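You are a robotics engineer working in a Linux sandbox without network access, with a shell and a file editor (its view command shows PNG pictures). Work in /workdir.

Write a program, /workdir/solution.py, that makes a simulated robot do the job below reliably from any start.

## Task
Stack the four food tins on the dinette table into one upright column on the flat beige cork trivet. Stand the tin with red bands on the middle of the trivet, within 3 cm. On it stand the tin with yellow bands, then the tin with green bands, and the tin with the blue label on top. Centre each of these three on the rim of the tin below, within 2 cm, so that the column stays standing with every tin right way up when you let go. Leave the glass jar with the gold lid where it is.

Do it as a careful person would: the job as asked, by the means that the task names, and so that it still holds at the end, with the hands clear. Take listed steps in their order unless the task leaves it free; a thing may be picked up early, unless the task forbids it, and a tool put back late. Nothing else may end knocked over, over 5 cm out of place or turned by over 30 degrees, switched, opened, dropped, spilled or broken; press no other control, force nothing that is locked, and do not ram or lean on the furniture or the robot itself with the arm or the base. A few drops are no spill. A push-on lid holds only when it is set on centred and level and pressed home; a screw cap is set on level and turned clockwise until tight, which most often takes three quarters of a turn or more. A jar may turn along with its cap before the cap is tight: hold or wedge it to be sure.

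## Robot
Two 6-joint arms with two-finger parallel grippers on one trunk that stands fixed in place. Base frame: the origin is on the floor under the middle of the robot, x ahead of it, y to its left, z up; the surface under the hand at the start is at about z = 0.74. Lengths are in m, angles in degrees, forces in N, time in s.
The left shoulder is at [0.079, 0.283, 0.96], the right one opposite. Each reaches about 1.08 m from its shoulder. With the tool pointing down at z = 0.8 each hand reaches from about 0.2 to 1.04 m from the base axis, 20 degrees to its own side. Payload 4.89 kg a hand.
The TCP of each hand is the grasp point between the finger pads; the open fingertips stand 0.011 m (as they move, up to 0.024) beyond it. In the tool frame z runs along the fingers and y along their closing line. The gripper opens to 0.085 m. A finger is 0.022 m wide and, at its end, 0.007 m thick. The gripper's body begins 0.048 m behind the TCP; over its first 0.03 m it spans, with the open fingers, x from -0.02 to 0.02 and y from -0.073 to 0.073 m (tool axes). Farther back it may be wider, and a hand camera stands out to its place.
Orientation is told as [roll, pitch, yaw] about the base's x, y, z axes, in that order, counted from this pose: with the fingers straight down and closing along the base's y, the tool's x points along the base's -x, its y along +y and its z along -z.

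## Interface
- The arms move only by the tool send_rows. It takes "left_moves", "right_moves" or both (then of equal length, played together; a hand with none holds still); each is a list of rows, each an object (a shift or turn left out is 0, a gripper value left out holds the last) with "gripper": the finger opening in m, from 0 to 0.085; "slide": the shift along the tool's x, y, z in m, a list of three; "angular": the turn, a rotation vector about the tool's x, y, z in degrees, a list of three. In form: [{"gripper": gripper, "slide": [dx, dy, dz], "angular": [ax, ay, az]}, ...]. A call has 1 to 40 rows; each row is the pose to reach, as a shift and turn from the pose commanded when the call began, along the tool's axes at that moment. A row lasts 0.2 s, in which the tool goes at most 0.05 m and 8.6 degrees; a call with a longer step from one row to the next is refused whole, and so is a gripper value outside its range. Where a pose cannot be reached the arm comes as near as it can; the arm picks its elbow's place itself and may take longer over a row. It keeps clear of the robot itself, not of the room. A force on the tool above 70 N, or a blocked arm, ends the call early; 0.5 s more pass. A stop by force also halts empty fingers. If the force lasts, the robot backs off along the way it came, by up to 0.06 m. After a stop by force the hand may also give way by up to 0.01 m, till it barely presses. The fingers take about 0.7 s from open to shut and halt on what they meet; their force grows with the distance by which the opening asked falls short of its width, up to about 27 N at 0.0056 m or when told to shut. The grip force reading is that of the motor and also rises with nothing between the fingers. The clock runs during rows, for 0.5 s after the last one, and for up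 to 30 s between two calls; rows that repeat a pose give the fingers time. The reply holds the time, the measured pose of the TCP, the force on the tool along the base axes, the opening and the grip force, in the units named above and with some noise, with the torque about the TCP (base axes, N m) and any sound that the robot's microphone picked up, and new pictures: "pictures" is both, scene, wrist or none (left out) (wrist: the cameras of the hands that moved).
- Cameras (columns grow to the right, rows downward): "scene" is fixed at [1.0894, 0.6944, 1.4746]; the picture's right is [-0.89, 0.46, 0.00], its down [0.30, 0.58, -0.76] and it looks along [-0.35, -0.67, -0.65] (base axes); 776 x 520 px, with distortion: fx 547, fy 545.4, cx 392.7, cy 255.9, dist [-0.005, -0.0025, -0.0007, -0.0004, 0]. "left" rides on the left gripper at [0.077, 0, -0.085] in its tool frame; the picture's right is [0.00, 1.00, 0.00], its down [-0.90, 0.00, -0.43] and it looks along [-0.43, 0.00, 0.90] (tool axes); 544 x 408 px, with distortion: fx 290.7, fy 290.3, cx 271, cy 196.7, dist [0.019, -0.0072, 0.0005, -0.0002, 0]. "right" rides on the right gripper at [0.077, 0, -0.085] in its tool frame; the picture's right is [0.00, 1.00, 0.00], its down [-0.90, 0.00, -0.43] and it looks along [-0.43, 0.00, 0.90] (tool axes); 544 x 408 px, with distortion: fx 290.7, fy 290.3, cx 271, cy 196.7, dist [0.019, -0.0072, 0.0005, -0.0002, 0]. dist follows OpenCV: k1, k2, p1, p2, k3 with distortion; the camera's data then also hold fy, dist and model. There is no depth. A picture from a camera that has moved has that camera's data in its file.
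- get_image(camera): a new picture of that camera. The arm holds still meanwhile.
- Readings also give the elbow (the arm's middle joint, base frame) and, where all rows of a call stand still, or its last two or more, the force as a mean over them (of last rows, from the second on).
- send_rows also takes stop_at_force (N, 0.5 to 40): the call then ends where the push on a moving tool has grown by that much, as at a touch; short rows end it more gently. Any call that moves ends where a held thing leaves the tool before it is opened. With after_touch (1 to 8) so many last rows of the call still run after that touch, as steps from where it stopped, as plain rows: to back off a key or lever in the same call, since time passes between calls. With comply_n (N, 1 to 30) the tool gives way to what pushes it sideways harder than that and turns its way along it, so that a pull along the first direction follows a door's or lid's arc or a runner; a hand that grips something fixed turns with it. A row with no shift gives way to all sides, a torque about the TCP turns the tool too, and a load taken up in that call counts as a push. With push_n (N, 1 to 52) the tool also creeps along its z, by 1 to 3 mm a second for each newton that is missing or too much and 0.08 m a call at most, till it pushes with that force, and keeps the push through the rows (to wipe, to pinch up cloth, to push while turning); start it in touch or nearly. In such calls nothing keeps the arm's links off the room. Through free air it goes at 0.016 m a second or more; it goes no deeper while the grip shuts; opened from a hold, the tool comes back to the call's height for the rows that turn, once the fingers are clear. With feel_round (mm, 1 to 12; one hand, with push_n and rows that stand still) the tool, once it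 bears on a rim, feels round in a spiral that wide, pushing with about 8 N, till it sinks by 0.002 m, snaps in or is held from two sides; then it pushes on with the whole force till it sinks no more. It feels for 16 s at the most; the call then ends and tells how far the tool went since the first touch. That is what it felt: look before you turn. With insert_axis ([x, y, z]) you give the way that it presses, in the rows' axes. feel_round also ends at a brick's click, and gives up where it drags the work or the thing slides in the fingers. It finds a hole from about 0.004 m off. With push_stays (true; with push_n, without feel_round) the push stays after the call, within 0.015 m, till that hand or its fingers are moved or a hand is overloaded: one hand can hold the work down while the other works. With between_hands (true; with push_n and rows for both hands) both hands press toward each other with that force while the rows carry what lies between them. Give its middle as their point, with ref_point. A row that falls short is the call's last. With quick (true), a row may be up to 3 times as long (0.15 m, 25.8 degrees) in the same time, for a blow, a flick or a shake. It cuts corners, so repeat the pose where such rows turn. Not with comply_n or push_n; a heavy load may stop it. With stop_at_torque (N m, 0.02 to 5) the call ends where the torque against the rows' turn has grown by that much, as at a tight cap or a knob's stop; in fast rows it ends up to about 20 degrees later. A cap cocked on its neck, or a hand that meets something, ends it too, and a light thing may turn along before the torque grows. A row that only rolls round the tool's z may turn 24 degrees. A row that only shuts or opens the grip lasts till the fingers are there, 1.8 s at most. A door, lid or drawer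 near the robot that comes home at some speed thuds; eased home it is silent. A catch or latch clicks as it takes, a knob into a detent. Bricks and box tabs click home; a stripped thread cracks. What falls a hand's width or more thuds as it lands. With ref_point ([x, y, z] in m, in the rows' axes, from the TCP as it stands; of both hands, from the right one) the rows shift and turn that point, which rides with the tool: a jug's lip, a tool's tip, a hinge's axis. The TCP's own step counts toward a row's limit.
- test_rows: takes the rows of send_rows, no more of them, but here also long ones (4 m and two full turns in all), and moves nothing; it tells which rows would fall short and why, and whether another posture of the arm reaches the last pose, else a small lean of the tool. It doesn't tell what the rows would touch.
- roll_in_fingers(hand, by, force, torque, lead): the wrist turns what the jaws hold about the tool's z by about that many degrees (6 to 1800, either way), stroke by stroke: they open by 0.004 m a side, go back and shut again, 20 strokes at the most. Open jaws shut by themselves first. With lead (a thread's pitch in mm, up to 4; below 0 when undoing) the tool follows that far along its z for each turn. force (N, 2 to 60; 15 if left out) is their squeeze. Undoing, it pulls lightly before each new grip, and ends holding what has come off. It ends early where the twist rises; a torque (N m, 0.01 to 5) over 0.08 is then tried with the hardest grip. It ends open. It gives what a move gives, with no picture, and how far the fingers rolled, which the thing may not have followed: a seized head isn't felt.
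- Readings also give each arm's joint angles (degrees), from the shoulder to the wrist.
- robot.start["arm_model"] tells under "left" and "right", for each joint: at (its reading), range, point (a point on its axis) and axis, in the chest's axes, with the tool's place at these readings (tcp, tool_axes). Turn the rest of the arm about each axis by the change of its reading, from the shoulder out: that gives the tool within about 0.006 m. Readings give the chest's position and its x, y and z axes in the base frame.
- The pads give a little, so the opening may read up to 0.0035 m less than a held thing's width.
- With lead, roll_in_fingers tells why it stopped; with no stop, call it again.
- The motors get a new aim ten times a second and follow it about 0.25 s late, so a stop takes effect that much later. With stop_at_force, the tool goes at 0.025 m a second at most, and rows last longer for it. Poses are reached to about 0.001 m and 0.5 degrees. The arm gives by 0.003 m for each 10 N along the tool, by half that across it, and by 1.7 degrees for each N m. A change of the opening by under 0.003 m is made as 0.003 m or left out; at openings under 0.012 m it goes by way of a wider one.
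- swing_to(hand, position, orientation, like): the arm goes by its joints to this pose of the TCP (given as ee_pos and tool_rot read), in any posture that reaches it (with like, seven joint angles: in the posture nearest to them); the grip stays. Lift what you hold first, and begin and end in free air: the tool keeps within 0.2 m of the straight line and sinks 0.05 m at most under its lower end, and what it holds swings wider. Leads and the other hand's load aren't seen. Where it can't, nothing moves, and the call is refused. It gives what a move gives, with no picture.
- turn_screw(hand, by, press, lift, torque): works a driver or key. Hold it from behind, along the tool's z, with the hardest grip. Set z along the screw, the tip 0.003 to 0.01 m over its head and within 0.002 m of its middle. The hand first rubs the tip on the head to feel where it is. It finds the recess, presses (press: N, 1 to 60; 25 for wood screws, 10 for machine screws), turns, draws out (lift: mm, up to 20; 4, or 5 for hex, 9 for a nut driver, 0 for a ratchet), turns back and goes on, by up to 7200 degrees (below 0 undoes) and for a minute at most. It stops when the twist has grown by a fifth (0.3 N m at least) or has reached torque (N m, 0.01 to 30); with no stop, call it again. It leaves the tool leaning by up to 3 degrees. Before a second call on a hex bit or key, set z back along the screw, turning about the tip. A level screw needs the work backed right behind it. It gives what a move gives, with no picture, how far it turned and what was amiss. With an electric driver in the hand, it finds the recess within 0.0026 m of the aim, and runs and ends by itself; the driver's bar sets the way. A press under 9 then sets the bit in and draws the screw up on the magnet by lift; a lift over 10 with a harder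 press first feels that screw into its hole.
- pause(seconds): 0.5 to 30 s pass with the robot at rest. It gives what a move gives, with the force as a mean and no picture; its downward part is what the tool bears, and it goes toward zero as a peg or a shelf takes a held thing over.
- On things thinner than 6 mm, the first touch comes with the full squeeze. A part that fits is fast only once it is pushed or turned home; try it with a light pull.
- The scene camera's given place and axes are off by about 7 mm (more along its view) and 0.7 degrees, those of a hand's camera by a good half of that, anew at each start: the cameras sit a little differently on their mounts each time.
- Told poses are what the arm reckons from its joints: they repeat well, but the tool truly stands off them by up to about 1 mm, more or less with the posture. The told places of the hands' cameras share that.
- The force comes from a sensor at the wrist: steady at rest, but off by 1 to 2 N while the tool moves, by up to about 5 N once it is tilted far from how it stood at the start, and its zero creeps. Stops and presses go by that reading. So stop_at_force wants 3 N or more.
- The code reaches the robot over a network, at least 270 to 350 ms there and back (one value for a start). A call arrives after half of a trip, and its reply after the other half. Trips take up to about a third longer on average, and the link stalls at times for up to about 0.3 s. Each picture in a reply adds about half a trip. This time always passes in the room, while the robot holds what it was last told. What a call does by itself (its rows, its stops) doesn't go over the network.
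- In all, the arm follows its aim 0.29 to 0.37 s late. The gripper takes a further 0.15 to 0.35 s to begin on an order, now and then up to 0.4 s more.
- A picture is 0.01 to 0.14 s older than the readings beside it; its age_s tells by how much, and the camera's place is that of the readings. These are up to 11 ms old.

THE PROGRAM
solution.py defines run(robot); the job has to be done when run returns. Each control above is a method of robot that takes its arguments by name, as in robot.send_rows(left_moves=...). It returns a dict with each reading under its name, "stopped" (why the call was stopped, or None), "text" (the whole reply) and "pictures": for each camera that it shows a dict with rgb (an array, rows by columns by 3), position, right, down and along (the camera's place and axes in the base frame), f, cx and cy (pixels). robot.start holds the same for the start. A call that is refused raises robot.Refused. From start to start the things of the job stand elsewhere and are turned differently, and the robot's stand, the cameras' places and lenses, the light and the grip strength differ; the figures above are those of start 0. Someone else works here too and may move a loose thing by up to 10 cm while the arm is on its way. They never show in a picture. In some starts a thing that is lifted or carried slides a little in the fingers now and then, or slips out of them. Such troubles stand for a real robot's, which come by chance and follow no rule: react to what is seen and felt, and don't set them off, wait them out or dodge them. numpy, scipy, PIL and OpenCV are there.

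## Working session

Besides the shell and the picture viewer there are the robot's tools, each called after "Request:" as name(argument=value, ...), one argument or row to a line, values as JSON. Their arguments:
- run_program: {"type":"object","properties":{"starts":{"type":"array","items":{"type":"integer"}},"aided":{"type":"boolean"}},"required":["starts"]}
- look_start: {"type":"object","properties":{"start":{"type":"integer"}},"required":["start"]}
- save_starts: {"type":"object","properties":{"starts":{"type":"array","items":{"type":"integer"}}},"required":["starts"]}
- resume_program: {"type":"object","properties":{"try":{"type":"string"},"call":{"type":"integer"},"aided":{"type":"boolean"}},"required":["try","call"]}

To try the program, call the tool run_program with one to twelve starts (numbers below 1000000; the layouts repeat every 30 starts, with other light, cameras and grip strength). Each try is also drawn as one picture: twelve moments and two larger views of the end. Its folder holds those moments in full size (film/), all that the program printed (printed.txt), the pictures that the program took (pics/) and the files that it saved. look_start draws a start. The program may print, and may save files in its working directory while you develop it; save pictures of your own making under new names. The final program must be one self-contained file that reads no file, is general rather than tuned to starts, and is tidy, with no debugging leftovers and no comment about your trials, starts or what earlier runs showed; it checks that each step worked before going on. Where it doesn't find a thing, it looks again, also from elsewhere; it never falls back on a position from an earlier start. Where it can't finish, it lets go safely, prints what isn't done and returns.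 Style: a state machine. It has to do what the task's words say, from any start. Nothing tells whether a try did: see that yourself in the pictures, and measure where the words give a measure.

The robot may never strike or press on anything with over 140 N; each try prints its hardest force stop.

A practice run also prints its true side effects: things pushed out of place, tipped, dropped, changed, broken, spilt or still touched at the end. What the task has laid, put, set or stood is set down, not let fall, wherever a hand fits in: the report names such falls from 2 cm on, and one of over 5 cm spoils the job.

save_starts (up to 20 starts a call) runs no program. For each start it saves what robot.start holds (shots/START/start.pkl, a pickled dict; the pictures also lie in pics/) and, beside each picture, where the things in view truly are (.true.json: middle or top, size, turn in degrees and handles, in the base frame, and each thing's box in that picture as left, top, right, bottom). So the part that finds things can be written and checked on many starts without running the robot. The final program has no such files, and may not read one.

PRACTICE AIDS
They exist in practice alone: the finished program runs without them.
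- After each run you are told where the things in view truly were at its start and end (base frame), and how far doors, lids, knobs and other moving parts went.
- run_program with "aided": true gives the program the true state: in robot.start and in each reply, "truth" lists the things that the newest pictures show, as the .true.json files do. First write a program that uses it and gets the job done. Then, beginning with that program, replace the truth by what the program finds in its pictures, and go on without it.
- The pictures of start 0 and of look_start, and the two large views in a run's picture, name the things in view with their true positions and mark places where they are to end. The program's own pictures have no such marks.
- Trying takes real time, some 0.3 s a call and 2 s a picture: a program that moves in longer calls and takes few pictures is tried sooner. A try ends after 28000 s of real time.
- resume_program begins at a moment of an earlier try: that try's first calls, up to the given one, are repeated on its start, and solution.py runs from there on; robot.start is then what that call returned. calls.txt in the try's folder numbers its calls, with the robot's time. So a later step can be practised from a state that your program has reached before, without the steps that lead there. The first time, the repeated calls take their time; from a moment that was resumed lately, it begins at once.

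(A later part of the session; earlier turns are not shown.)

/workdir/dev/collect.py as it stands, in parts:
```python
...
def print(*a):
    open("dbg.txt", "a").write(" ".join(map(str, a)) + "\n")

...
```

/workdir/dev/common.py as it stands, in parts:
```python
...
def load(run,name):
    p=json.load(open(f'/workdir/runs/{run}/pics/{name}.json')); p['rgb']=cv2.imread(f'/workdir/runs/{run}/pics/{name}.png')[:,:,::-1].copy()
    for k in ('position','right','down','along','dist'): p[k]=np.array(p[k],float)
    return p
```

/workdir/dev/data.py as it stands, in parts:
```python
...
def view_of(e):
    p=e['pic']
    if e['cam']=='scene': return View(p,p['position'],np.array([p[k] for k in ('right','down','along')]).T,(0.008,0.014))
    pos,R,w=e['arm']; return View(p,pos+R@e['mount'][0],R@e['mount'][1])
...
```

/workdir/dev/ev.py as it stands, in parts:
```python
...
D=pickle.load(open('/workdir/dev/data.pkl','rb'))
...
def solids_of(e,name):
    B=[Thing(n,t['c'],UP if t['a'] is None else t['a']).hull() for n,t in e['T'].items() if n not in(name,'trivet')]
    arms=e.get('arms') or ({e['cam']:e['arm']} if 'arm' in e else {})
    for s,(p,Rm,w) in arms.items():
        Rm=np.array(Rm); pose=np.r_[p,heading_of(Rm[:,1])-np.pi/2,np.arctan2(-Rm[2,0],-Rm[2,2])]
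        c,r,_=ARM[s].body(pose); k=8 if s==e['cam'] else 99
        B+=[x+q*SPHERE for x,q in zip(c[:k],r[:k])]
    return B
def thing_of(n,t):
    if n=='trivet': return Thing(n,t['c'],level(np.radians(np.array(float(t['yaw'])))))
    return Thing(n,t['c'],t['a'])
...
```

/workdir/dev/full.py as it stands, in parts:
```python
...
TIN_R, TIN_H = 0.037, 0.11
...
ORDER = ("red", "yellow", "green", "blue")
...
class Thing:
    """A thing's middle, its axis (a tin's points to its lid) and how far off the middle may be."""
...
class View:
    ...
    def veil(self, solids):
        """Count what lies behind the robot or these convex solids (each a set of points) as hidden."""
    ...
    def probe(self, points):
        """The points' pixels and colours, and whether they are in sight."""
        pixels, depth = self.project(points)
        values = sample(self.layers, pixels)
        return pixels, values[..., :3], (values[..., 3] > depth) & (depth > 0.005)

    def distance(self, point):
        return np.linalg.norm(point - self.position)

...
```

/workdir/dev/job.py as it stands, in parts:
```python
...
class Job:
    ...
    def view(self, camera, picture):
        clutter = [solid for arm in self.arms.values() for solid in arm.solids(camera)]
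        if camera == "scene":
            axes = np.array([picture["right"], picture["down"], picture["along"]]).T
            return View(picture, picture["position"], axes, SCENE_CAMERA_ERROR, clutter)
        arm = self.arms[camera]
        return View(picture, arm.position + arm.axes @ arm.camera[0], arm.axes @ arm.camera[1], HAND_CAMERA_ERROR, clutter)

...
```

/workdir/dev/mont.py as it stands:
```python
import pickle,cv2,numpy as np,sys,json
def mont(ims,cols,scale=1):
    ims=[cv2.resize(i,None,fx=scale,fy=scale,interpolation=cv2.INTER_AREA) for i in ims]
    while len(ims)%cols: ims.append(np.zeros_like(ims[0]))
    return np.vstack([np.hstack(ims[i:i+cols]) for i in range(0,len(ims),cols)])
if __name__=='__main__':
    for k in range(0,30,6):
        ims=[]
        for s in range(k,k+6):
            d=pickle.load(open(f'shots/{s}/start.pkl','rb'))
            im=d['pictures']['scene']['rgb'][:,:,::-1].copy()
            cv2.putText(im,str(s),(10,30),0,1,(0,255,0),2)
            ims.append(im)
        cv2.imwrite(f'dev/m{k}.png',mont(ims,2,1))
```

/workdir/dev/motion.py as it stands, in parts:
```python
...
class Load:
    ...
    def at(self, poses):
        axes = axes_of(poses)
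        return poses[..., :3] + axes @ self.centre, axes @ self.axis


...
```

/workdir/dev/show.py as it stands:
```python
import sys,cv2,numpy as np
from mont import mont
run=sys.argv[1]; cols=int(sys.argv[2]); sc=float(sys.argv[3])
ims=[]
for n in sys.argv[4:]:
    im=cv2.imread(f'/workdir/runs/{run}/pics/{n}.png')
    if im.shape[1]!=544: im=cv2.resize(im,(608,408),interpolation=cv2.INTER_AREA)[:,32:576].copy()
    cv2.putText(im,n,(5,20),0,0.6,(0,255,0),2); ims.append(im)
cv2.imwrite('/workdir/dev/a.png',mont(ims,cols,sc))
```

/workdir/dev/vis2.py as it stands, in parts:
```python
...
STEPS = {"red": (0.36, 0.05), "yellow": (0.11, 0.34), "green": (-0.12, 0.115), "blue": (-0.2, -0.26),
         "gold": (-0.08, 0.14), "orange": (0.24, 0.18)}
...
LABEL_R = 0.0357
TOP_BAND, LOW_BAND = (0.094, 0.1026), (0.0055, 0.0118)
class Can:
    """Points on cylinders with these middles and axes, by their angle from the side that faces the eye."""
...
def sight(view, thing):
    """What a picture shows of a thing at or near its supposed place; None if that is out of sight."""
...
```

Request:
run_program(
  starts=[41,42],
)

```text
start 41: the program ran to its end; ended at 175 s after 66 calls; force stops 0; side effects: none; picture: runs/007_start41/film.png
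truly, at the start (base frame, m): tomatoes tin middle [0.659, 0.037, 0.795], turned -89.0 degrees; cork trivet middle [0.568, -0.095, 0.746], turned 64.0 degrees; sweetcorn tin middle [0.759, -0.125, 0.795], turned -61.0 degrees; pears tin middle [0.671, 0.228, 0.795], turned -73.0 degrees; chowder tin middle [0.956, -0.028, 0.795], turned -7.0 degrees
truly, at the end (base frame, m): tomatoes tin middle [0.565, -0.095, 0.807], turned -117.0 degrees; cork trivet middle [0.568, -0.095, 0.746], turned 64.0 degrees; sweetcorn tin middle [0.565, -0.095, 0.917], turned -52.0 degrees; pears tin middle [0.566, -0.095, 1.027], turned -57.0 degrees; chowder tin middle [0.566, -0.094, 1.137], turned 3.0 degrees
 yellow right [23. 20.] 0.82 [ 0.0006 -0.     -0.0002] None
   held 0.84 [ 0.2  0.  -0.5] -0.0 w 0.0737 t 88.5
   held 0.82 [ 0.1  0.  -0.6] 0.3 w 0.0737 t 92.4
   held 0.81 [ 0.3  0.  -0.6] 0.4 w 0.0737 t 97.4
lower yellow dz -0.0000 gap -0.0001 off 0.0003 tilt 0.2 stopped in row 14 (right hand): the force on the tool changed by as much as was asked; the commanded pose now lies on the row's line, as far along as the tool got
  seen green=[669, 228, 795]~6/8 blue=[951, -28, 795]~6/10 jar=[841, 151, 790]~8/8 trivet=[563, -96, 746][0.42 0.91 0.  ]~9/9 red=[564, -95, 807]~3/6 yellow=[564, -95, 917]~3/4
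  seen green=[670, 228, 795]~4/4 blue=[951, -28, 795]~6/11 jar=[841, 148, 790]~10/10 trivet=[563, -96, 746][0.42 0.91 0.  ]~9/17 red=[564, -95, 807]~3/11 yellow=[564, -95, 917]~3/16
grasp green right [17. 20.] 0.78 [ 0.0003 -0.0001 -0.0001] None
   held 0.82 [-0.3  0.  -0.5] 0.2 w 0.074 t 119.4
   held 0.81 [-0.   0.  -0.4] 0.1 w 0.074 t 124.2
   held 0.82 [-0.   0.  -0.5] 0.1 w 0.074 t 129.5
lower green dz -0.0002 gap -0.0002 off 0.0005 tilt 0.0 stopped in row 14 (right hand): the force on the tool changed by as much as was asked; the commanded pose now lies on the row's line, as far along as the tool got
  seen blue=[951, -28, 795]~6/10 jar=[842, 148, 790]~10/10 trivet=[563, -96, 746][0.42 0.91 0.  ]~9/14 red=[564, -95, 807]~3/11 yellow=[564, -95, 917]~3/6 green=[564, -95, 1027]~3/4
  seen blue=[954, -28, 795]~4/4 jar=[841, 149, 790]~10/10 trivet=[563, -96, 746][0.42 0.91 0.  ]~9/14 red=[564, -95, 807]~3/11 yellow=[564, -95, 917]~3/10 green=[564, -95, 1027]~3/11
grasp blue right [24. 20.] 0.85 [-0.0002 -0.0006  0.0001] None
   held 0.83 [-0.  -0.  -0.5] -0.2 w 0.0721 t 151.7
   held 0.83 [ 0.   0.  -0.2] -0.0 w 0.0721 t 157.4
   held 0.86 [ 0.   0.  -0.4] -0.0 w 0.0721 t 162.7
lower blue dz -0.0001 gap -0.0002 off 0.0004 tilt 0.1 stopped in row 14 (right hand): the force on the tool changed by as much as was asked; the commanded pose now lies on the row's line, as far along as the tool got
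  seen jar=[841, 148, 790]~10/10 trivet=[563, -96, 746][0.42 0.91 0.  ]~9/14 red=[564, -95, 807]~3/11 yellow=[564, -95, 917]~3/10 green=[564, -95, 1027]~3/6 blue=[564, -95, 1137]~3/4
  seen jar=[841, 149, 790]~10/10 trivet=[563, -96, 746][0.42 0.91 0.  ]~9/14 red=[564, -95, 807]~3/10 yellow=[564, -95, 917]~3/9 green=[564, -95, 1027]~3/8 blue=[564, -95, 1137]~3/7
Done: the four tins stand in one column on the trivet. Off centre: red 1 mm, yellow 0 mm, green 1 mm, blue 0 mm.

start 42: the program ran to its end; ended at 739 s after 291 calls; force stops 0; side effects: pears tin1 tipped; pears tin1 was dropped, not set down; picture: runs/007_start42/film.png
truly, at the start (base frame, m): tomatoes tin middle [0.574, -0.064, 0.795], turned -33.0 degrees; cork trivet middle [0.836, 0.012, 0.746], turned -82.0 degrees; sweetcorn tin middle [1.001, -0.172, 0.795], turned 28.0 degrees; pears tin middle [0.644, 0.211, 0.795], turned 85.0 degrees; chowder tin middle [0.979, 0.096, 0.795], turned 80.0 degrees
truly, at the end (base frame, m): tomatoes tin middle [0.843, 0.014, 0.807], turned -19.0 degrees; cork trivet middle [0.837, 0.012, 0.746], turned -82.0 degrees; sweetcorn tin middle [0.84, 0.014, 0.917], turned 39.0 degrees; pears tin middle [0.7, 0.023, 0.795], turned -47.0 degrees; chowder tin middle [0.979, 0.096, 0.795], turned 80.0 degrees
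 trivet=[835, 14, 746][ 0.11 -0.99  0.  ]~9/16 red=[835, 14, 807]~3/8 yellow=[857, 28, 917]~10/10 green=[700, 23, 795]~4/4
  seen blue=[975, 95, 795]~6/6 jar=[926, 210, 790]~6/6 trivet=[835, 15, 746][ 0.11 -0.99  0.  ]~9/9 red=[835, 14, 807]~3/6 yellow=[839, 15, 917]~4/4 green=[700, 23, 795]~4/10
  seen blue=[975, 95, 795]~6/10 jar=[926, 210, 790]~6/20 trivet=[835, 15, 746][ 0.11 -0.99  0.  ]~9/16 red=[835, 14, 807]~3/8 yellow=[857, 27, 917]~10/10 green=[700, 22, 795]~4/4
  seen blue=[975, 95, 795]~6/6 jar=[925, 210, 790]~6/6 trivet=[835, 15, 746][ 0.12 -0.99  0.  ]~9/9 red=[835, 14, 807]~3/6 yellow=[839, 15, 917]~4/4 green=[700, 22, 795]~4/10
  seen blue=[975, 95, 795]~6/9 jar=[925, 210, 790]~6/21 trivet=[835, 15, 746][ 0.12 -0.99  0.  ]~9/16 red=[835, 14, 807]~3/8 yellow=[857, 28, 917]~10/10 green=[700, 23, 795]~4/4
  seen blue=[974, 95, 795]~6/6 jar=[924, 208, 790]~6/6 trivet=[835, 14, 746][ 0.12 -0.99  0.  ]~9/9 red=[835, 14, 807]~3/6 yellow=[839, 15, 917]~4/4 green=[700, 23, 795]~4/10
  seen blue=[974, 95, 795]~6/10 jar=[924, 208, 790]~6/22 trivet=[835, 14, 746][ 0.12 -0.99  0.  ]~9/16 red=[835, 14, 807]~3/8 yellow=[857, 27, 917]~10/10 green=[699, 22, 795]~4/4
  seen blue=[975, 95, 795]~6/6 jar=[927, 210, 790]~6/6 trivet=[835, 15, 746][ 0.11 -0.99  0.  ]~9/9 red=[835, 14, 807]~3/6 yellow=[839, 15, 917]~4/4 green=[699, 22, 795]~4/10
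  seen blue=[975, 95, 795]~6/10 jar=[927, 210, 790]~6/21 trivet=[835, 15, 746][ 0.11 -0.99  0.  ]~9/16 red=[835, 14, 807]~3/8 yellow=[857, 28, 917]~10/10 green=[700, 22, 795]~4/4
  seen blue=[975, 95, 795]~6/6 jar=[925, 210, 790]~6/6 trivet=[834, 15, 746][ 0.08 -1.    0.  ]~8/8 red=[835, 14, 807]~3/6 yellow=[840, 16, 917]~4/4 green=[700, 22, 795]~4/10
  seen blue=[975, 95, 795]~6/9 jar=[925, 210, 790]~6/21 trivet=[834, 15, 746][ 0.08 -1.    0.  ]~8/16 red=[835, 14, 807]~3/7 yellow=[857, 27, 917]~10/10 green=[700, 23, 795]~4/4
  seen blue=[974, 95, 795]~6/6 jar=[925, 208, 790]~6/6 trivet=[834, 14, 746][ 0.09 -1.    0.  ]~9/9 red=[835, 14, 807]~3/6 yellow=[839, 15, 917]~4/4 green=[700, 23, 795]~4/10
  seen blue=[974, 95, 795]~6/9 jar=[925, 208, 790]~6/20 trivet=[834, 14, 746][ 0.09 -1.    0.  ]~9/16 red=[835, 14, 807]~3/7 yellow=[857, 28, 917]~10/10 green=[700, 23, 795]~4/4
  seen blue=[975, 95, 795]~6/6 jar=[926, 210, 790]~6/6 trivet=[834, 14, 746][ 0.09 -1.    0.  ]~8/8 red=[835, 14, 807]~3/6 yellow=[840, 15, 917]~4/4 green=[700, 23, 795]~4/10
Not done: too many moves went wrong. Not known to be on the column: green, blue.
```

```bash
cd /workdir/runs/007_start42 && head -40 printed.txt | cut -c1-230; ls pics | wc -l; head -70 calls.txt | cut -c1-140 | tail -45
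```

```text
  seen red=[578, -67, 795]~7/7 yellow=[1011, -175, 795]~9/9 green=[641, 210, 795]~7/7 blue=[971, 95, 795]~9/9 jar=[921, 203, 790]~9/9 trivet=[826, 21, 746][ 0.17 -0.99  0.  ]~11/11
  seen red=[658, -92, 795]~5/5 yellow=[1018, -166, 795]~11/11 green=[641, 210, 795]~7/24 blue=[995, 104, 795]~13/13 jar=[944, 226, 790]~13/13 trivet=[831, 13, 746][ 0.14 -0.99  0.  ]~7/7
  seen red=[659, -92, 795]~4/4 yellow=[1018, -166, 795]~11/11 green=[641, 210, 795]~7/19 blue=[995, 105, 795]~13/13 jar=[946, 223, 790]~13/13 trivet=[833, 13, 746][ 0.13 -0.99  0.  ]~6/6
grasp red left [-43.  20.] 0.80 [-0.0007  0.0005  0.0003] None
   held 0.85 [ 0.8 -0.  -1.4] 0.2 w 0.0737 t 57.0
   held 0.87 [ 0.5 -0.  -0.9] 0.6 w 0.0737 t 60.4
   held 0.86 [ 0.4 -0.  -0.6] 0.7 w 0.0737 t 65.1
lower red dz 0.0001 gap 0.0001 off 0.0005 tilt 0.0 stopped in row 14 (left hand): the force on the tool changed by as much as was asked; the commanded pose now lies on the row's line, as far along as the tool got
  seen yellow=[997, -171, 795]~6/6 green=[641, 210, 795]~7/12 blue=[975, 95, 795]~6/6 jar=[946, 223, 790]~13/22 trivet=[834, 14, 746][ 0.15 -0.99  0.  ]~6/6 red=[835, 14, 807]~3/4
  seen yellow=[1001, -172, 795]~4/4 green=[642, 215, 795]~8/8 blue=[975, 95, 795]~6/11 jar=[922, 209, 790]~10/10 trivet=[834, 14, 746][ 0.15 -0.99  0.  ]~6/14 red=[835, 14, 807]~3/11
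grasp yellow right [15. 20.] 0.79 [ 0.0007 -0.0001 -0.0002] None
   held 0.85 [ 0.7 -0.  -1.3] -0.6 w 0.0737 t 93.7
   held 0.80 [ 1.3 -0.  -0.7] -0.4 w 0.0733 t 97.6
   held 0.80 [ 1.3 -0.  -1. ] -0.4 w 0.0733 t 102.6
lower yellow dz 0.0009 gap 0.0008 off 0.0008 tilt 0.1 stopped in row 13 (right hand): the force on the tool changed by as much as was asked; the commanded pose now lies on the row's line, as far along as the tool got
  seen green=[641, 215, 795]~8/8 blue=[975, 95, 795]~6/12 jar=[931, 209, 790]~7/7 trivet=[839, 13, 746][ 0.14 -0.99  0.  ]~8/8 red=[835, 14, 807]~3/6 yellow=[836, 14, 917]~3/4
  seen green=[645, 212, 795]~4/4 blue=[975, 95, 795]~6/12 jar=[931, 209, 790]~7/10 trivet=[839, 13, 746][ 0.14 -0.99  0.  ]~8/29 red=[835, 14, 807]~3/15 yellow=[836, 14, 917]~3/10
grasp green right [47. 20.] 0.76 [ 0.0014  0.0005 -0.0005] None
   held 0.79 [ 0.1 -0.  -0.8] -0.7 w 0.0708 t 128.5
lost 0.0405 stopped in row 8 (right hand): the held thing left the tool; the commanded pose is now the measured one
recover
  seen blue=[981, 95, 795]~7/7 jar=[932, 206, 790]~7/7 trivet=[837, 14, 746][ 0.13 -0.99  0.  ]~9/9 red=[835, 14, 807]~3/7 yellow=[836, 14, 917]~3/5 green=[794, 153, 776][ 0.95 -0.32  0.  ]~6/6
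  seen blue=[999, 84, 795]~7/7 jar=[935, 201, 790]~8/8 trivet=[837, 14, 746][ 0.13 -0.99  0.  ]~9/29 red=[835, 14, 807]~3/8 yellow=[836, 14, 917]~3/12 green=[797, 152, 776][ 0.96 -0.29  0.  ]~4/4
grasp green right [-17.  34.] 0.26 [ 0.0048  0.0021 -0.0032] None
  seen blue=[1005, 80, 795]~7/7 jar=[938, 201, 790]~7/7 trivet=[837, 14, 746][ 0.13 -0.99  0.  ]~9/29 red=[835, 14, 807]~3/8 yellow=[836, 14, 917]~3/12 green=[796, 149, 776][ 0.93 -0.36  0.  ]~4/4
grasp green right [-21.  34.] 0.28 [ 0.0055  0.0007 -0.0037] None
  seen blue=[1004, 81, 795]~7/7 jar=[938, 201, 790]~7/10 trivet=[837, 14, 746][ 0.13 -0.99  0.  ]~9/29 red=[835, 14, 807]~3/8 yellow=[836, 14, 917]~3/12 green=[796, 152, 776][ 0.95 -0.31  0.  ]~4/4
grasp green right [-18.  34.] 0.28 [ 0.0022  0.0019 -0.0015] None
  seen blue=[1007, 81, 795]~7/7 jar=[938, 202, 790]~8/8 trivet=[837, 14, 746][ 0.13 -0.99  0.  ]~9/29 red=[835, 14, 807]~3/8 yellow=[836, 14, 917]~3/12 green=[796, 149, 776][ 0.93 -0.36  0.  ]~4/4
grasp green right [-21.  34.] 0.29 [ 0.0025  0.0014 -0.0017] None
  seen blue=[1007, 81, 795]~7/7 jar=[921, 209, 790]~10/10 trivet=[837, 14, 746][ 0.13 -0.99  0.  ]~9/29 red=[835, 14, 807]~3/8 yellow=[836, 14, 917]~3/12 green=[797, 152, 776][ 0.95 -0.31  0.  ]~4/4
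grasp green right [-18.  34.] 0.28 [ 0.005   0.0019 -0.0033] None
  seen blue=[1012, 78, 795]~7/7 jar=[919, 208, 790]~10/10 trivet=[837, 14, 746][ 0.13 -0.99  0.  ]~9/29 red=[835, 14, 807]~3/8 yellow=[836, 14, 917]~3/12 green=[796, 149, 776][ 0.93 -0.36  0.  ]~4/4
grasp green right [-21.  34.] 0.28 [ 0.0046  0.0014 -0.0031] None
  seen blue=[1016, 76, 795]~7/7 jar=[921, 209, 790]~10/10 trivet=[837, 14, 746][ 0.13 -0.99  0.  ]~9/29 red=[835, 14, 807]~3/8 yellow=[836, 14, 917]~3/12 green=[797, 152, 776][ 0.95 -0.3   0.  ]~4/4
grasp green right [-18.  34.] 0.26 [ 0.0009  0.0028 -0.0006] None
  seen blue=[1013, 77, 795]~7/7 jar=[921, 208, 790]~10/10 trivet=[837, 14, 746][ 0.13 -0.99  0.  ]~9/29 red=[835, 14, 807]~3/8 yellow=[836, 14, 917]~3/12 green=[797, 153, 776][ 0.96 -0.29  0.  ]~4/4
grasp green right [-17.  34.] 0.24 [ 0.0021  0.0001 -0.0014] None
  seen blue=[1014, 78, 795]~7/7 jar=[934, 201, 790]~7/7 trivet=[837, 14, 746][ 0.13 -0.99  0.  ]~9/29 red=[835, 14, 807]~3/8 yellow=[836, 14, 917]~3/11 green=[795, 149, 776][ 0.93 -0.36  0.  ]~4/4
grasp green right [-21.  34.] 0.29 [ 0.004   0.0031 -0.0027] None
450
26 83.1 s get_image
27 83.6 s get_image
28 89.2 s send_rows
29 91.6 s send_rows
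30 93.7 s send_rows
31 97.6 s send_rows
32 98.4 s get_image
33 102.6 s send_rows
34 104.3 s send_rows
35 106.9 s send_rows
36 107.5 s get_image
37 112.7 s send_rows
38 113.0 s get_image
39 113.5 s get_image
40 114.0 s get_image
41 123.8 s send_rows
42 126.3 s send_rows
43 128.5 s send_rows
44 131.4 s send_rows
45 133.2 s pause
46 135.8 s send_rows
47 137.7 s send_rows
48 138.0 s get_image
49 138.5 s get_image
50 139.0 s get_image
51 150.1 s send_rows
52 150.4 s get_image
53 150.9 s get_image
54 151.3 s get_image
55 160.3 s send_rows
56 163.0 s send_rows
57 163.4 s get_image
58 163.8 s get_image
59 164.4 s get_image
60 173.2 s send_rows
61 176.0 s send_rows
62 176.3 s get_image
63 176.7 s get_image
64 177.2 s get_image
65 186.3 s send_rows
66 189.1 s send_rows
67 189.3 s get_image
68 189.8 s get_image
69 190.3 s get_image
70 199.7 s send_rows
```

View /workdir/runs/007_start42/film.png

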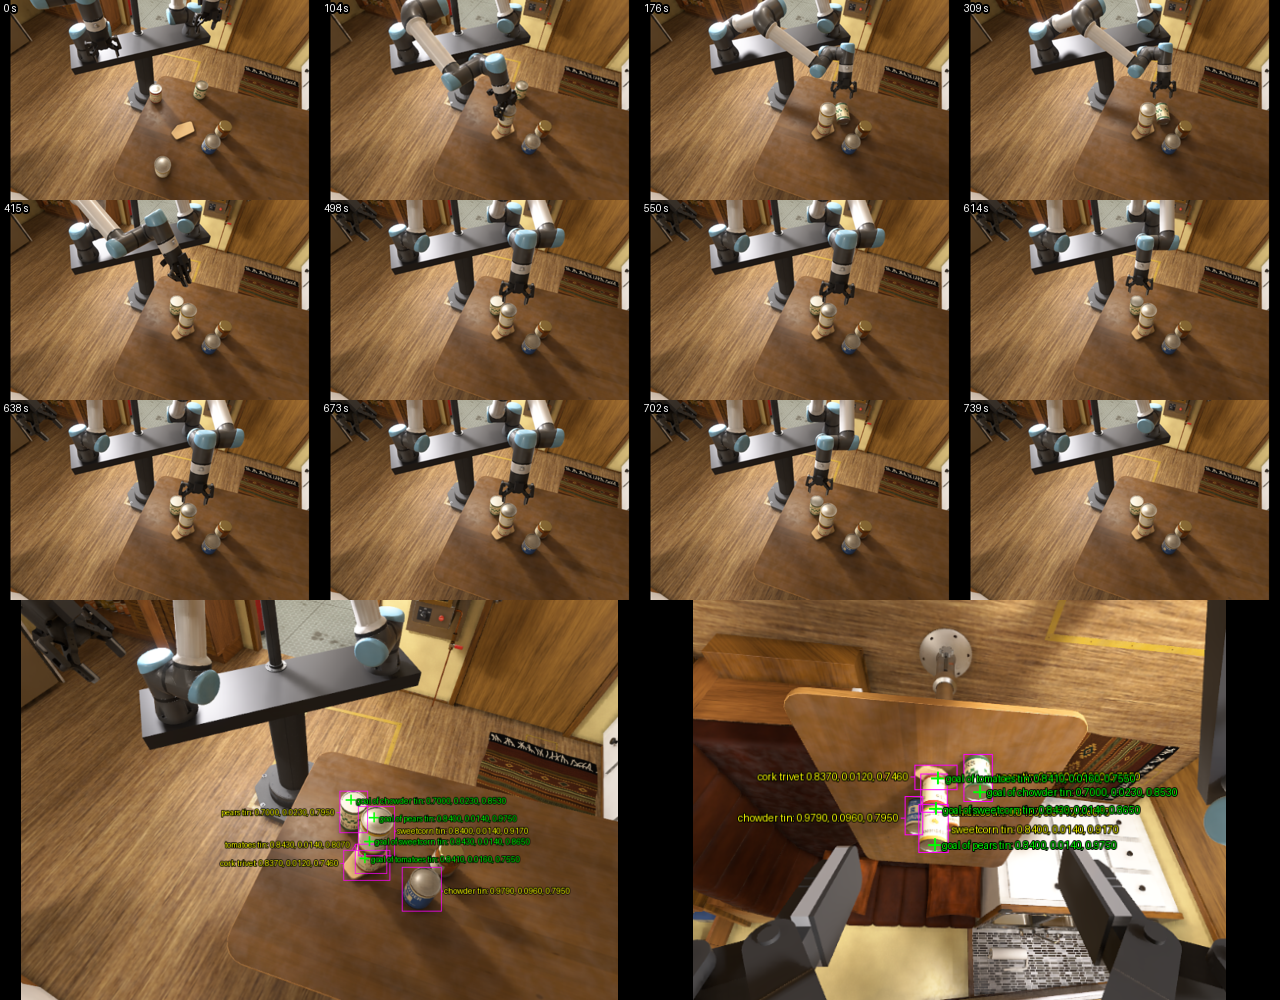

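```bash
cd /workdir/runs/007_start42 && grep -n -v "seen" printed.txt | cut -c1-170 | sed -n '24,80p'; grep -n "seen" printed.txt | sed -n '22,34p' | sed 's/blue=[^ ]* [^ ]* [^ ]* jar=[^ ]* [^ ]* [^ ]*//' | cut -c1-220; ls pics | grep png | sed -n '38,50p;95,150p' | tr '\n' ' '
```

```text
42:grasp green right [-18.  34.] 0.27 [ 0.006   0.003  -0.0041] None
44:grasp green right [-21.  34.] 0.28 [ 0.0045  0.0017 -0.0031] None
46:grasp green right [-18.  34.] 0.27 [ 0.0054  0.0026 -0.0036] None
48:grasp green right [-21.  34.] 0.27 [ 0.0029  0.0014 -0.002 ] None
50:grasp green right [-18.  34.] 0.27 [ 0.0064  0.0052 -0.0043] None
52:grasp green right [-21.  34.] 0.28 [ 0.0024  0.0016 -0.0017] None
55:grasp green right [161. -52.] 0.82 [0.0002 0.0009 0.0002] None
56:   held 0.79 [-0.1 -0.   1.5] 0.5 w 0.0739 t 375.0
57:lost 0.0 stopped in row 26 (right hand): the held thing left the tool; the commanded pose is now the measured one
58:recover
61:grasp green right [37. 38.] 0.58 [ 0.0005  0.002  -0.0004] None
62:   held 0.82 [ 0.1  0.  -2.4] 0.4 w 0.0704 t 411.1
63:lost 0.0136 stopped in row 10 (right hand): the held thing left the tool; the commanded pose is now the measured one
64:recover
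99:Not done: too many moves went wrong. Not known to be on the column: green, blue.
49:  seen  trivet=[837, 14, 746][ 0.13 -0.99  0.  ]~9/29 red=[835, 14, 807]~3/8 yellow=[836, 14, 917]~3/12 green=[796, 152, 776][ 0.95 -0.31  0.  ]~4/4
51:  seen  trivet=[837, 14, 746][ 0.13 -0.99  0.  ]~9/29 red=[835, 14, 807]~3/8 yellow=[836, 14, 917]~3/12 green=[796, 148, 776][ 0.93 -0.37  0.  ]~4/4
53:  seen  trivet=[837, 14, 746][ 0.13 -0.99  0.  ]~9/29 red=[835, 14, 807]~3/8 yellow=[836, 14, 917]~3/12 green=[797, 151, 776][-0.95  0.31 -0.  ]~4/4
54:  seen  trivet=[837, 14, 746][ 0.13 -0.99  0.  ]~9/29 red=[835, 14, 807]~3/6 yellow=[836, 14, 917]~3/10 green=[788, 155, 776][-0.95  0.32  0.  ]~4/4
59:  seen  trivet=[837, 14, 746][ 0.13 -0.99  0.  ]~9/29 red=[835, 14, 807]~3/5 yellow=[836, 14, 917]~3/10 green=[643, 21, 795]~5/5
60:  seen  trivet=[825, 9, 746][ 0.12 -0.99  0.  ]~8/8 red=[835, 14, 807]~3/8 yellow=[836, 14, 917]~3/10 green=[646, 22, 795]~4/4
65:  seen  trivet=[825, 9, 746][ 0.12 -0.99  0.  ]~8/29 red=[835, 14, 807]~3/12 yellow=[836, 14, 917]~3/6 green=[694, 30, 795][ 0.  0. -1.]~10/10
66:  seen  trivet=[835, 17, 746][ 0.12 -0.99  0.  ]~7/7 red=[835, 14, 807]~3/5 yellow=[836, 14, 917]~3/8 green=[699, 26, 795]~4/4
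67:  seen  trivet=[835, 17, 746][ 0.12 -0.99  0.  ]~7/16 red=[835, 14, 807]~3/7 yellow=[855, 25, 917]~10/10 green=[700, 23, 795]~4/4
68:  seen  trivet=[834, 14, 746][ 0.09 -1.    0.  ]~8/8 red=[835, 14, 807]~3/6 yellow=[839, 15, 917]~4/4 green=[700, 23, 795]~4/10
69:  seen  trivet=[834, 14, 746][ 0.09 -1.    0.  ]~8/16 red=[835, 14, 807]~3/7 yellow=[857, 27, 917]~10/10 green=[700, 22, 795]~4/4
70:  seen  trivet=[834, 14, 746][ 0.09 -1.    0.  ]~8/8 red=[835, 14, 807]~3/6 yellow=[839, 15, 917]~4/4 green=[700, 22, 795]~4/10
71:  seen  trivet=[834, 14, 746][ 0.09 -1.    0.  ]~8/16 red=[835, 14, 807]~3/8 yellow=[858, 28, 917]~10/10 green=[700, 22, 795]~4/4
054_right.png 055_right.png 055_scene.png 059_scene.png 060_left.png 061_right.png 064_scene.png 065_left.png 066_right.png 067_right.png 070_scene.png 071_left.png 072_right.png 135_right.png 137_scene.png 138_left.png 139_right.png 140_right.png 142_scene.png 143_left.png 144_right.png 145_right.png 147_scene.png 148_left.png 149_right.png 151_scene.png 152_left.png 153_right.png 154_right.png 156_right.png 157_right.png 157_scene.png 161_scene.png 162_left.png 163_right.png 165_scene.png 166_left.png 167_right.png 168_right.png 170_right.png 171_right.png 171_scene.png 175_scene.png 176_left.png 177_right.png 179_scene.png 180_left.png 181_right.png 184_scene.png 185_left.png 186_right.png 188_scene.png 189_left.png 190_right.png 192_scene.png 193_left.png 194_right.png 196_scene.png 197_left.png 198_right.png 200_scene.png 201_left.png 202_right.png 204_scene.png 205_left.png 206_right.png 208_scene.png 209_left.png 210_right.png 
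```

```bash
cd /workdir/dev && python3 show.py 007_start42 4 0.7 043_right 044_right 050_right 054_right 055_right 153_right 157_right 163_right 167_right 171_right 177_right 181_right 186_right 185_left 190_right 184_scene
```

```text
[ WARN:0@0.023] global loadsave.cpp:275 findDecoder imread_('/workdir/runs/007_start42/pics/043_right.png'): can't open/read file: check file path/integrity
Traceback (most recent call last):
  File "/workdir/dev/show.py", line 7, in <module>
    if im.shape[1]!=544: im=cv2.resize(im,(608,408),interpolation=cv2.INTER_AREA)[:,32:576].copy()
       ^^^^^^^^
AttributeError: 'NoneType' object has no attribute 'shape'
```

View /workdir/dev/a.png

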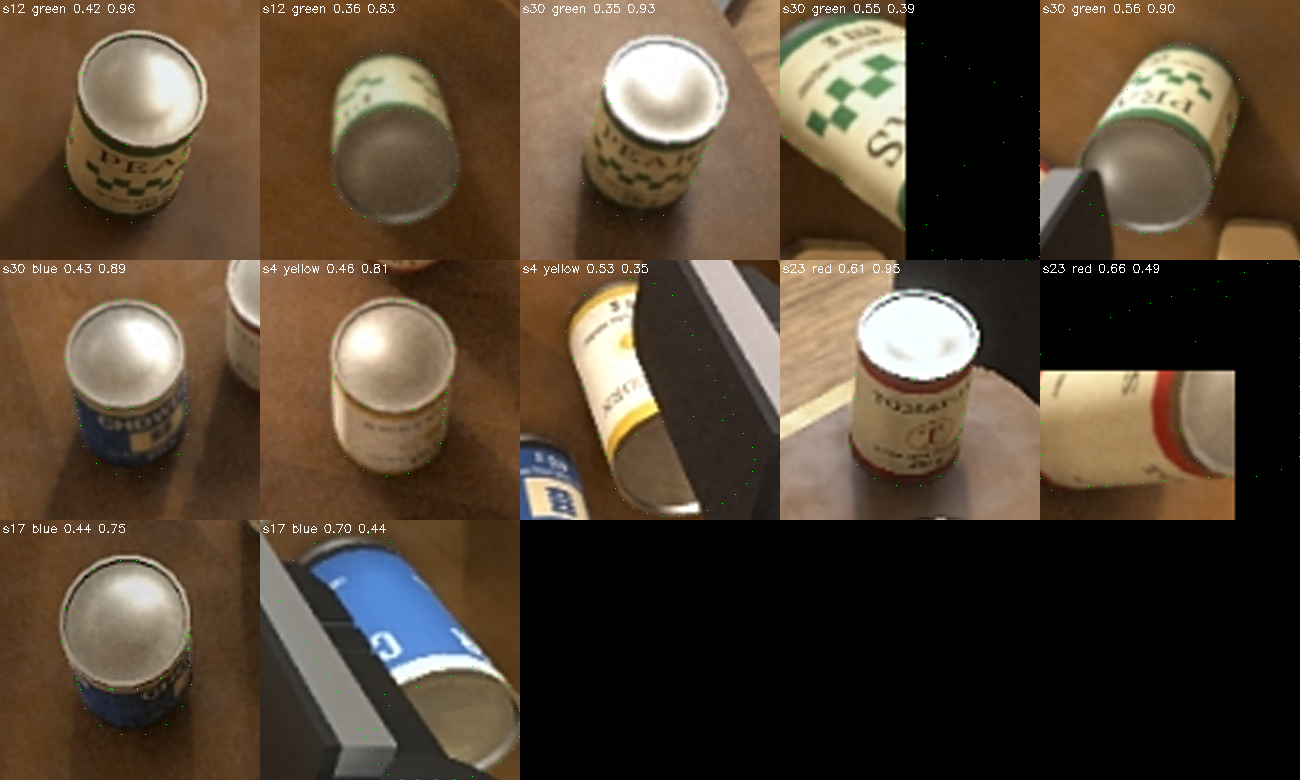

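```bash
cd /workdir/dev && sed -i "s/^    if im.shape\[1\]/    if im is None: continue\n    if im.shape[1]/" show.py && python3 show.py 007_start42 4 0.7 040_right 043_right 044_right 050_right 054_right 055_right 153_right 156_right 157_right 163_right 167_right 171_right 177_right 181_right 186_right 185_left 190_right 184_scene 2>/dev/null
```

```text
(no output)
```

View /workdir/dev/a.png

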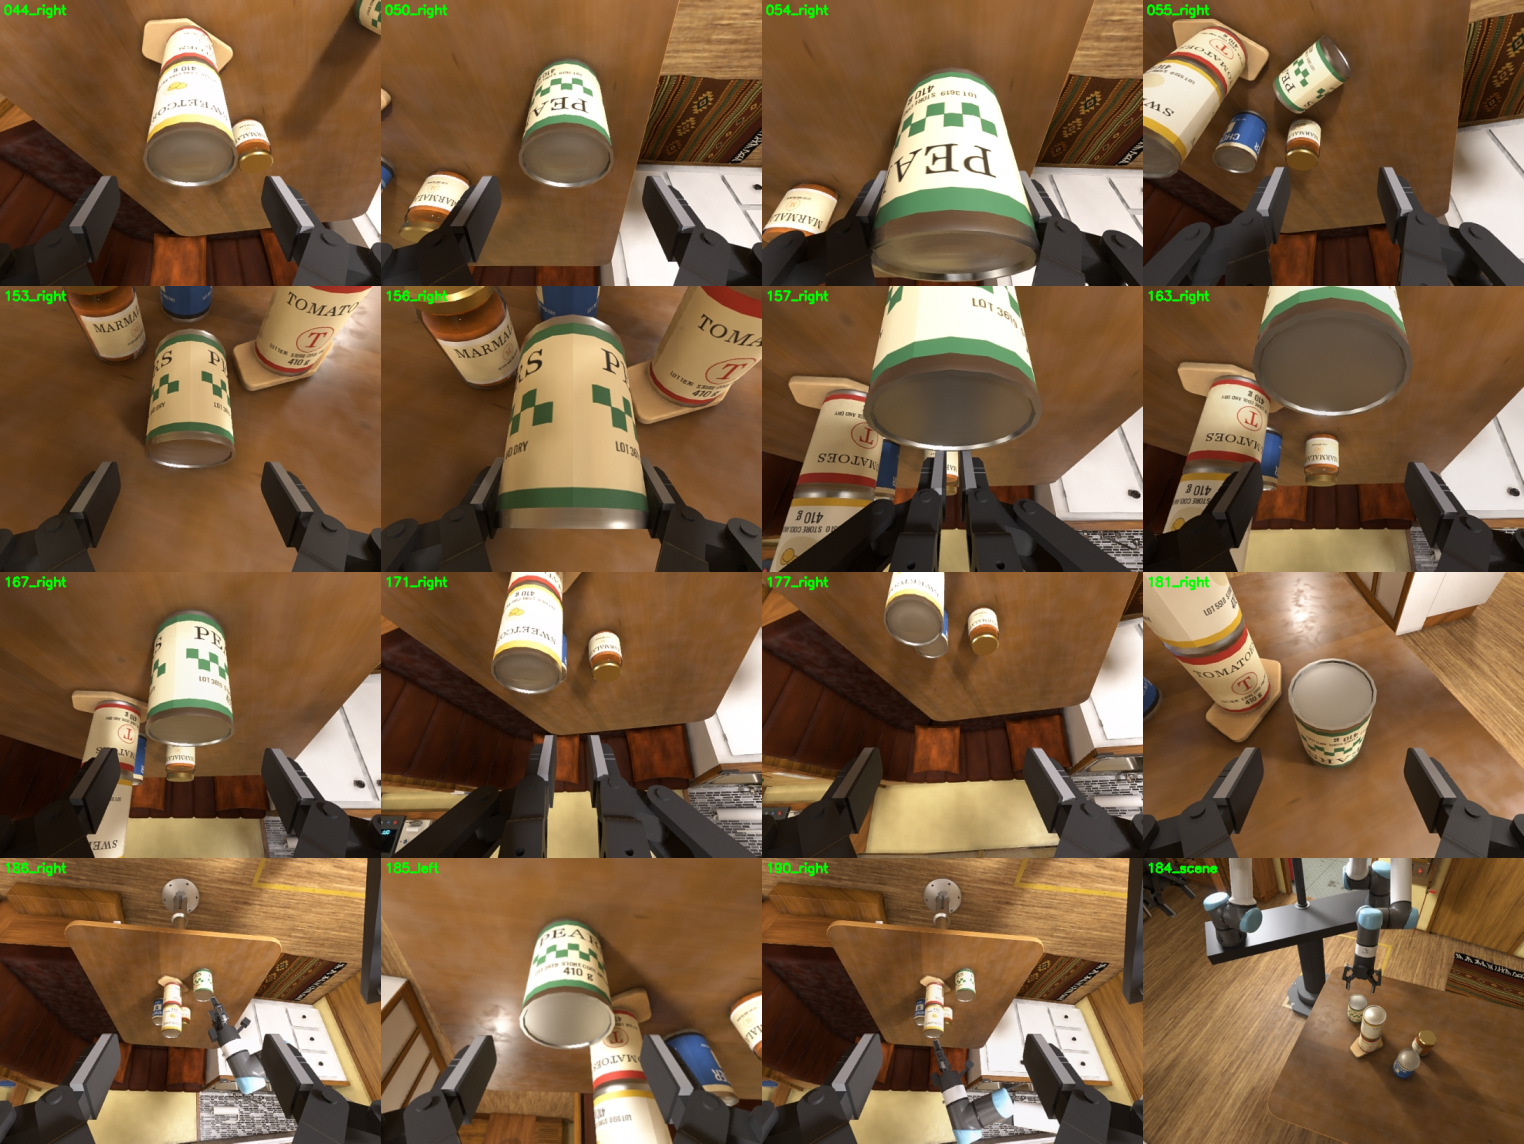

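```bash
cd /workdir/dev && cat > ends.py <<'EOF'
def band_at(view, tin, sign):
    """The width of the band at one end of a tin, and how exact that is, from the colours along its side."""
    can = Can(tin.centre[None], sign * tin.axis[None], view.position, TIN_H)
    heights = np.arange(TIN_H - 0.024, TIN_H + 0.002, 0.0003)
    angles = 0.7 * can.limb[0, 0] * np.linspace(-1, 1, 15)
    pixels, colours, seen = view.probe(can.at(LABEL_R, angles[:, None], heights))
    pixels, colours = pixels[seen.all(1)], colours[seen.all(1)]
    if len(colours) < 5:
        return 0, np.inf, None
    u, v = STEPS[tin.name]
    tint = u * (colours[..., 0] - colours[..., 1]) + v * (colours[..., 1] - colours[..., 2])
    if tin.name == "blue":
        tint = -tint
    grain = 0.026 / np.median(np.linalg.norm(pixels[:, -1] - pixels[:, 0], axis=-1))
    return heights, grain, (tint, colours)
EOF
cat > t8.py <<'EOF'
from ev import *
exec(open('ends.py').read())
R=pickle.load(open('ev3.pkl','rb')); ims=[]
for n in ORDER:
    r=[x for x in R if x[1]==n and x[3]<.24]; r=r[::max(1,len(r)//10)][:10]
    for x in r:
        e=D[x[0]]; v=view_of(e); v.veil(solids_of(e,n)); th=sight(v,thing_of(n,e['T'][n])).thing
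        col=[]
        for sg in(1,-1):
            h,g,d=band_at(v,th,sg); im=np.zeros((120,150,3),np.uint8)
            if d is not None:
                im[:45]=cv2.resize((np.exp(d[1])-8).clip(0,255)[...,::-1].astype(np.uint8),(150,45),interpolation=cv2.INTER_NEAREST)
                t=np.median(d[0]-d[0][:,:8].mean(1,keepdims=True),0); t=t/np.abs(t).max()
                cv2.polylines(im,[np.c_[np.linspace(0,149,len(t)),105-55*t].astype(np.int32)],False,(255,255,255))
                b=np.median((lambda L:L-L[:,:8].mean(1,keepdims=True))(d[1].mean(-1)),0)
                cv2.polylines(im,[np.c_[np.linspace(0,149,len(t)),82-25*b].astype(np.int32)],False,(0,255,255))
                cv2.putText(im,f'{g*1e3:.1f}',(0,60),0,.4,(0,255,0))
            col.append(im)
        ims.append(np.vstack(col))
    while len(ims)%10: ims.append(0*ims[0])
cv2.imwrite('a.png',mont(ims,10))
EOF
python3 t8.py
```

```text
(no output)
```

View /workdir/dev/a.png

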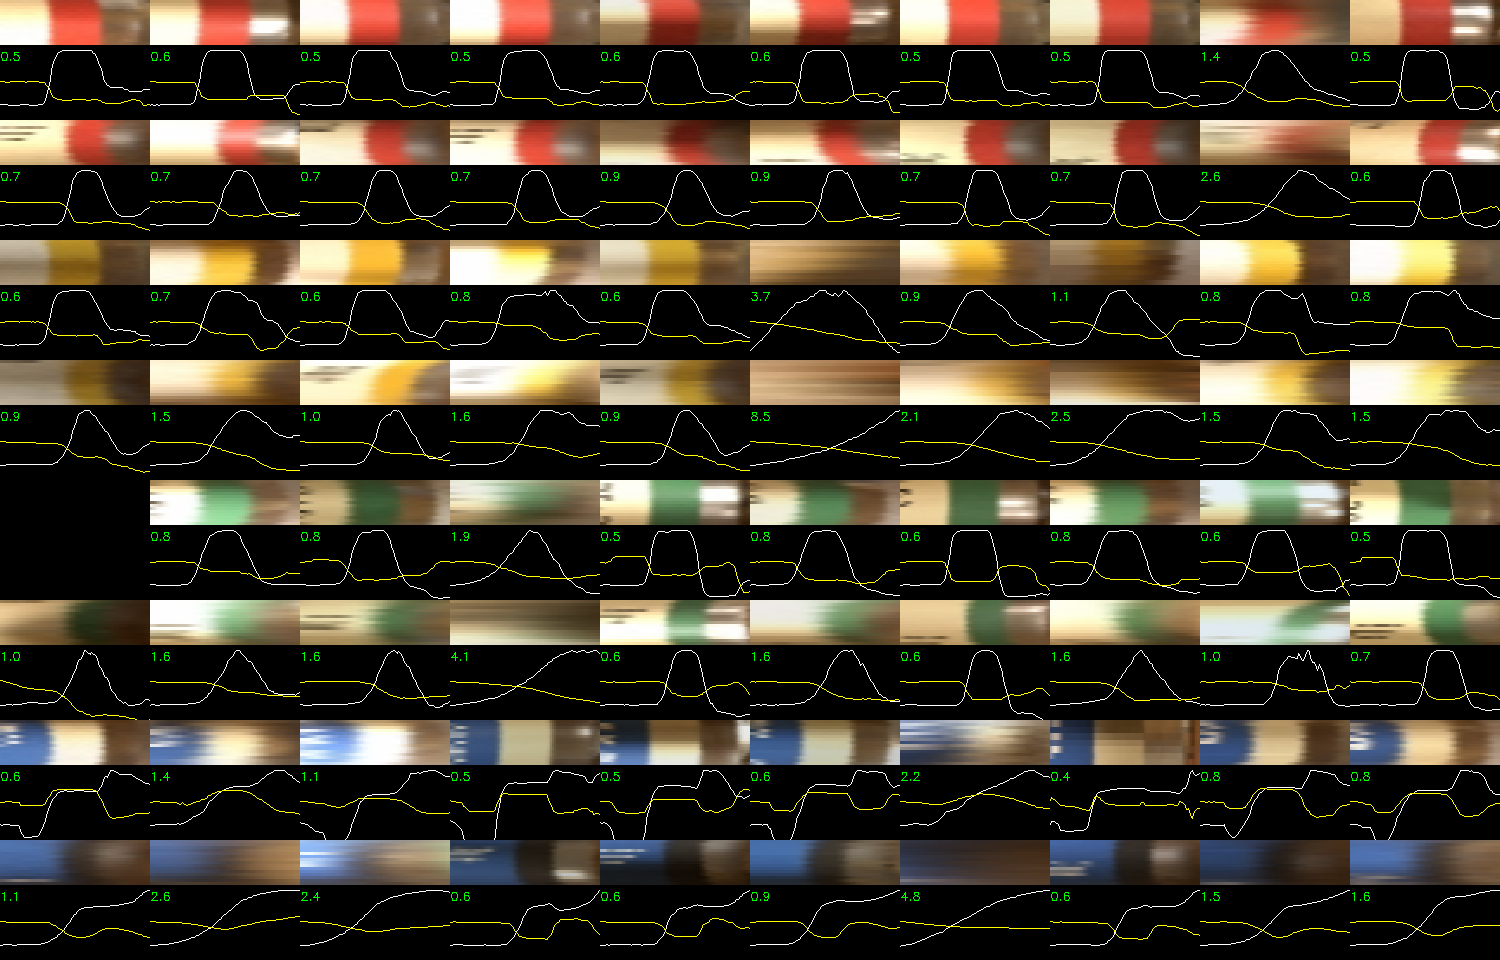

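```bash
cd /workdir/dev && cat > ends.py <<'EOF'
def band_vote(view, tin, sign):
    """Whether the band at one end of a tin is the top one (1) or the bottom one (-1); near 0 if unclear."""
    can, step = Can(tin.centre[None], sign * tin.axis[None], view.position, TIN_H), 0.00025
    angles = 0.65 * can.limb[0, 0] * np.linspace(-1, 1, 15)
    pixels, colours, seen = view.probe(can.at(LABEL_R, angles[:, None], np.arange(0.089, 0.114, step)))
    pixels, colours = pixels[seen[:, :80].all(1)], np.exp(colours[seen[:, :80].all(1)])
    if len(colours) < 5:
        return 0.0
    change = np.linalg.norm(colours[:, 8:56] - colours[:, :48], axis=-1) ** 4
    border = 4 + (change @ np.arange(48) / (change.sum(1) + 1e-9)).round().astype(int)
    wide, narrow = np.diff(TOP_BAND)[0], np.diff(LOW_BAND)[0]
    label, band, between, metal = (colours[np.arange(len(colours)), border + round(offset / step)]
                                   for offset in (-0.001, narrow / 2, (wide + narrow) / 2, wide + 0.002))
    if tin.name == "blue":
        votes = np.tanh(np.log(band.sum(-1) / label.sum(-1)) / 0.2)
    else:
        to_band, to_metal = (np.linalg.norm(between - other, axis=-1) for other in (band, metal))
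        votes = np.clip(1 - 2.5 * to_band / (to_band + to_metal + 1e-9), -1, 1)
    grain = step / np.median(np.linalg.norm(np.diff(pixels, axis=1), axis=-1))
    if DBG: return np.median(votes),grain
    return np.median(votes) * np.clip(2.2 - grain / 0.0005, 0, 1)
EOF
cat > t9.py <<'EOF'
from ev import *
exec(open('ends.py').read()); DBG=True
from multiprocessing import Pool
def job(i):
    e=D[i]; out=[]
    if e['cam']=='scene': return out
    v=view_of(e)
    for n,t in e['T'].items():
        if n not in ORDER or t['a'] is None: continue
        th=thing_of(n,t)
        if v.distance(th.centre)>.33: continue
        v.veil(solids_of(e,n))
        for sg in(1,-1):
            s=sight(v,Thing(n,th.centre,sg*th.axis))
            if s is None or s.margin<0: continue
            for end in(1,-1):
                r=band_vote(v,s.thing,end)
                if r: out.append((i,ORDER.index(n),sg*end,r[0],r[1]*1e3))
    return out
with Pool(2) as p: R=np.array(sum(p.map(job,range(len(D)),4),[]))
for k,n in enumerate(ORDER):
    for lo,hi in((0,.45),(.45,.7),(.7,.9),(.9,1.2),(1.2,1.7)):
        r=R[(R[:,1]==k)&(R[:,4]>lo)&(R[:,4]<=hi)]; f=lambda a:f'{len(a):3d} {np.percentile(a,[0,10,50,90,100]).round(2)}' if len(a) else '-'
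        print(n,hi,'top',f(r[r[:,2]>0,3]),'low',f(r[r[:,2]<0,3]))
EOF
export OMP_NUM_THREADS=1 OPENBLAS_NUM_THREADS=1; python3 t9.py
```

```text
red 0.45 top  52 [-0.52 -0.16  0.9   0.95  0.96] low  18 [-1.   -1.   -1.   -0.86 -0.71]
red 0.7 top  46 [0.61 0.7  0.87 0.92 0.95] low  32 [-1.   -1.   -0.77 -0.63 -0.57]
red 0.9 top  18 [0.48 0.52 0.64 0.75 0.78] low  24 [-0.96 -0.84 -0.72 -0.55 -0.37]
red 1.2 top   2 [0.24 0.24 0.26 0.28 0.28] low  33 [-0.93 -0.85 -0.69 -0.56 -0.46]
red 1.7 top   4 [0.26 0.28 0.35 0.39 0.4 ] low  22 [-0.68 -0.56 -0.47 -0.38 -0.35]
yellow 0.45 top  66 [0.4  0.73 0.89 0.97 0.98] low -
yellow 0.7 top  36 [0.75 0.79 0.87 0.91 0.95] low  33 [-1.   -1.   -1.   -0.53  0.3 ]
yellow 0.9 top  32 [-1.   -0.66  0.71  0.84  0.92] low   2 [-0.71 -0.7  -0.65 -0.6  -0.59]
yellow 1.2 top  15 [-1.   -0.96 -0.12  0.66  0.68] low  66 [-1.   -1.   -0.72 -0.3   0.23]
yellow 1.7 top  12 [-0.72 -0.61  0.34  0.74  0.91] low  35 [-1.   -1.   -0.62 -0.44  0.07]
green 0.45 top  64 [-1.    0.05  0.9   0.94  0.96] low  15 [-1.   -1.   -1.   -0.9  -0.79]
green 0.7 top  45 [0.4  0.63 0.84 0.91 0.94] low  38 [-1.   -1.   -0.88 -0.77 -0.69]
green 0.9 top  25 [0.49 0.54 0.68 0.77 0.8 ] low  21 [-1.   -1.   -0.75 -0.65 -0.54]
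green 1.2 top  12 [0.15 0.32 0.45 0.52 0.54] low  38 [-1.   -0.85 -0.68 -0.5  -0.43]
green 1.7 top   6 [-0.03  0.1   0.34  0.43  0.46] low  36 [-0.79 -0.67 -0.53 -0.42 -0.28]
blue 0.45 top  40 [-0.78  0.54  1.    1.    1.  ] low   2 [-0.99 -0.99 -0.99 -0.99 -0.99]
blue 0.7 top  44 [-0.08  0.98  1.    1.    1.  ] low  39 [-1.   -1.   -0.99  1.    1.  ]
blue 0.9 top  20 [0.98 0.99 1.   1.   1.  ] low  17 [-0.99 -0.99 -0.87  1.    1.  ]
blue 1.2 top  12 [0.89 0.9  1.   1.   1.  ] low  29 [-1.   -0.99 -0.92  1.    1.  ]
blue 1.7 top   6 [0.96 0.96 0.97 0.99 0.99] low  21 [-0.98 -0.98 -0.93  0.96  0.99]
```

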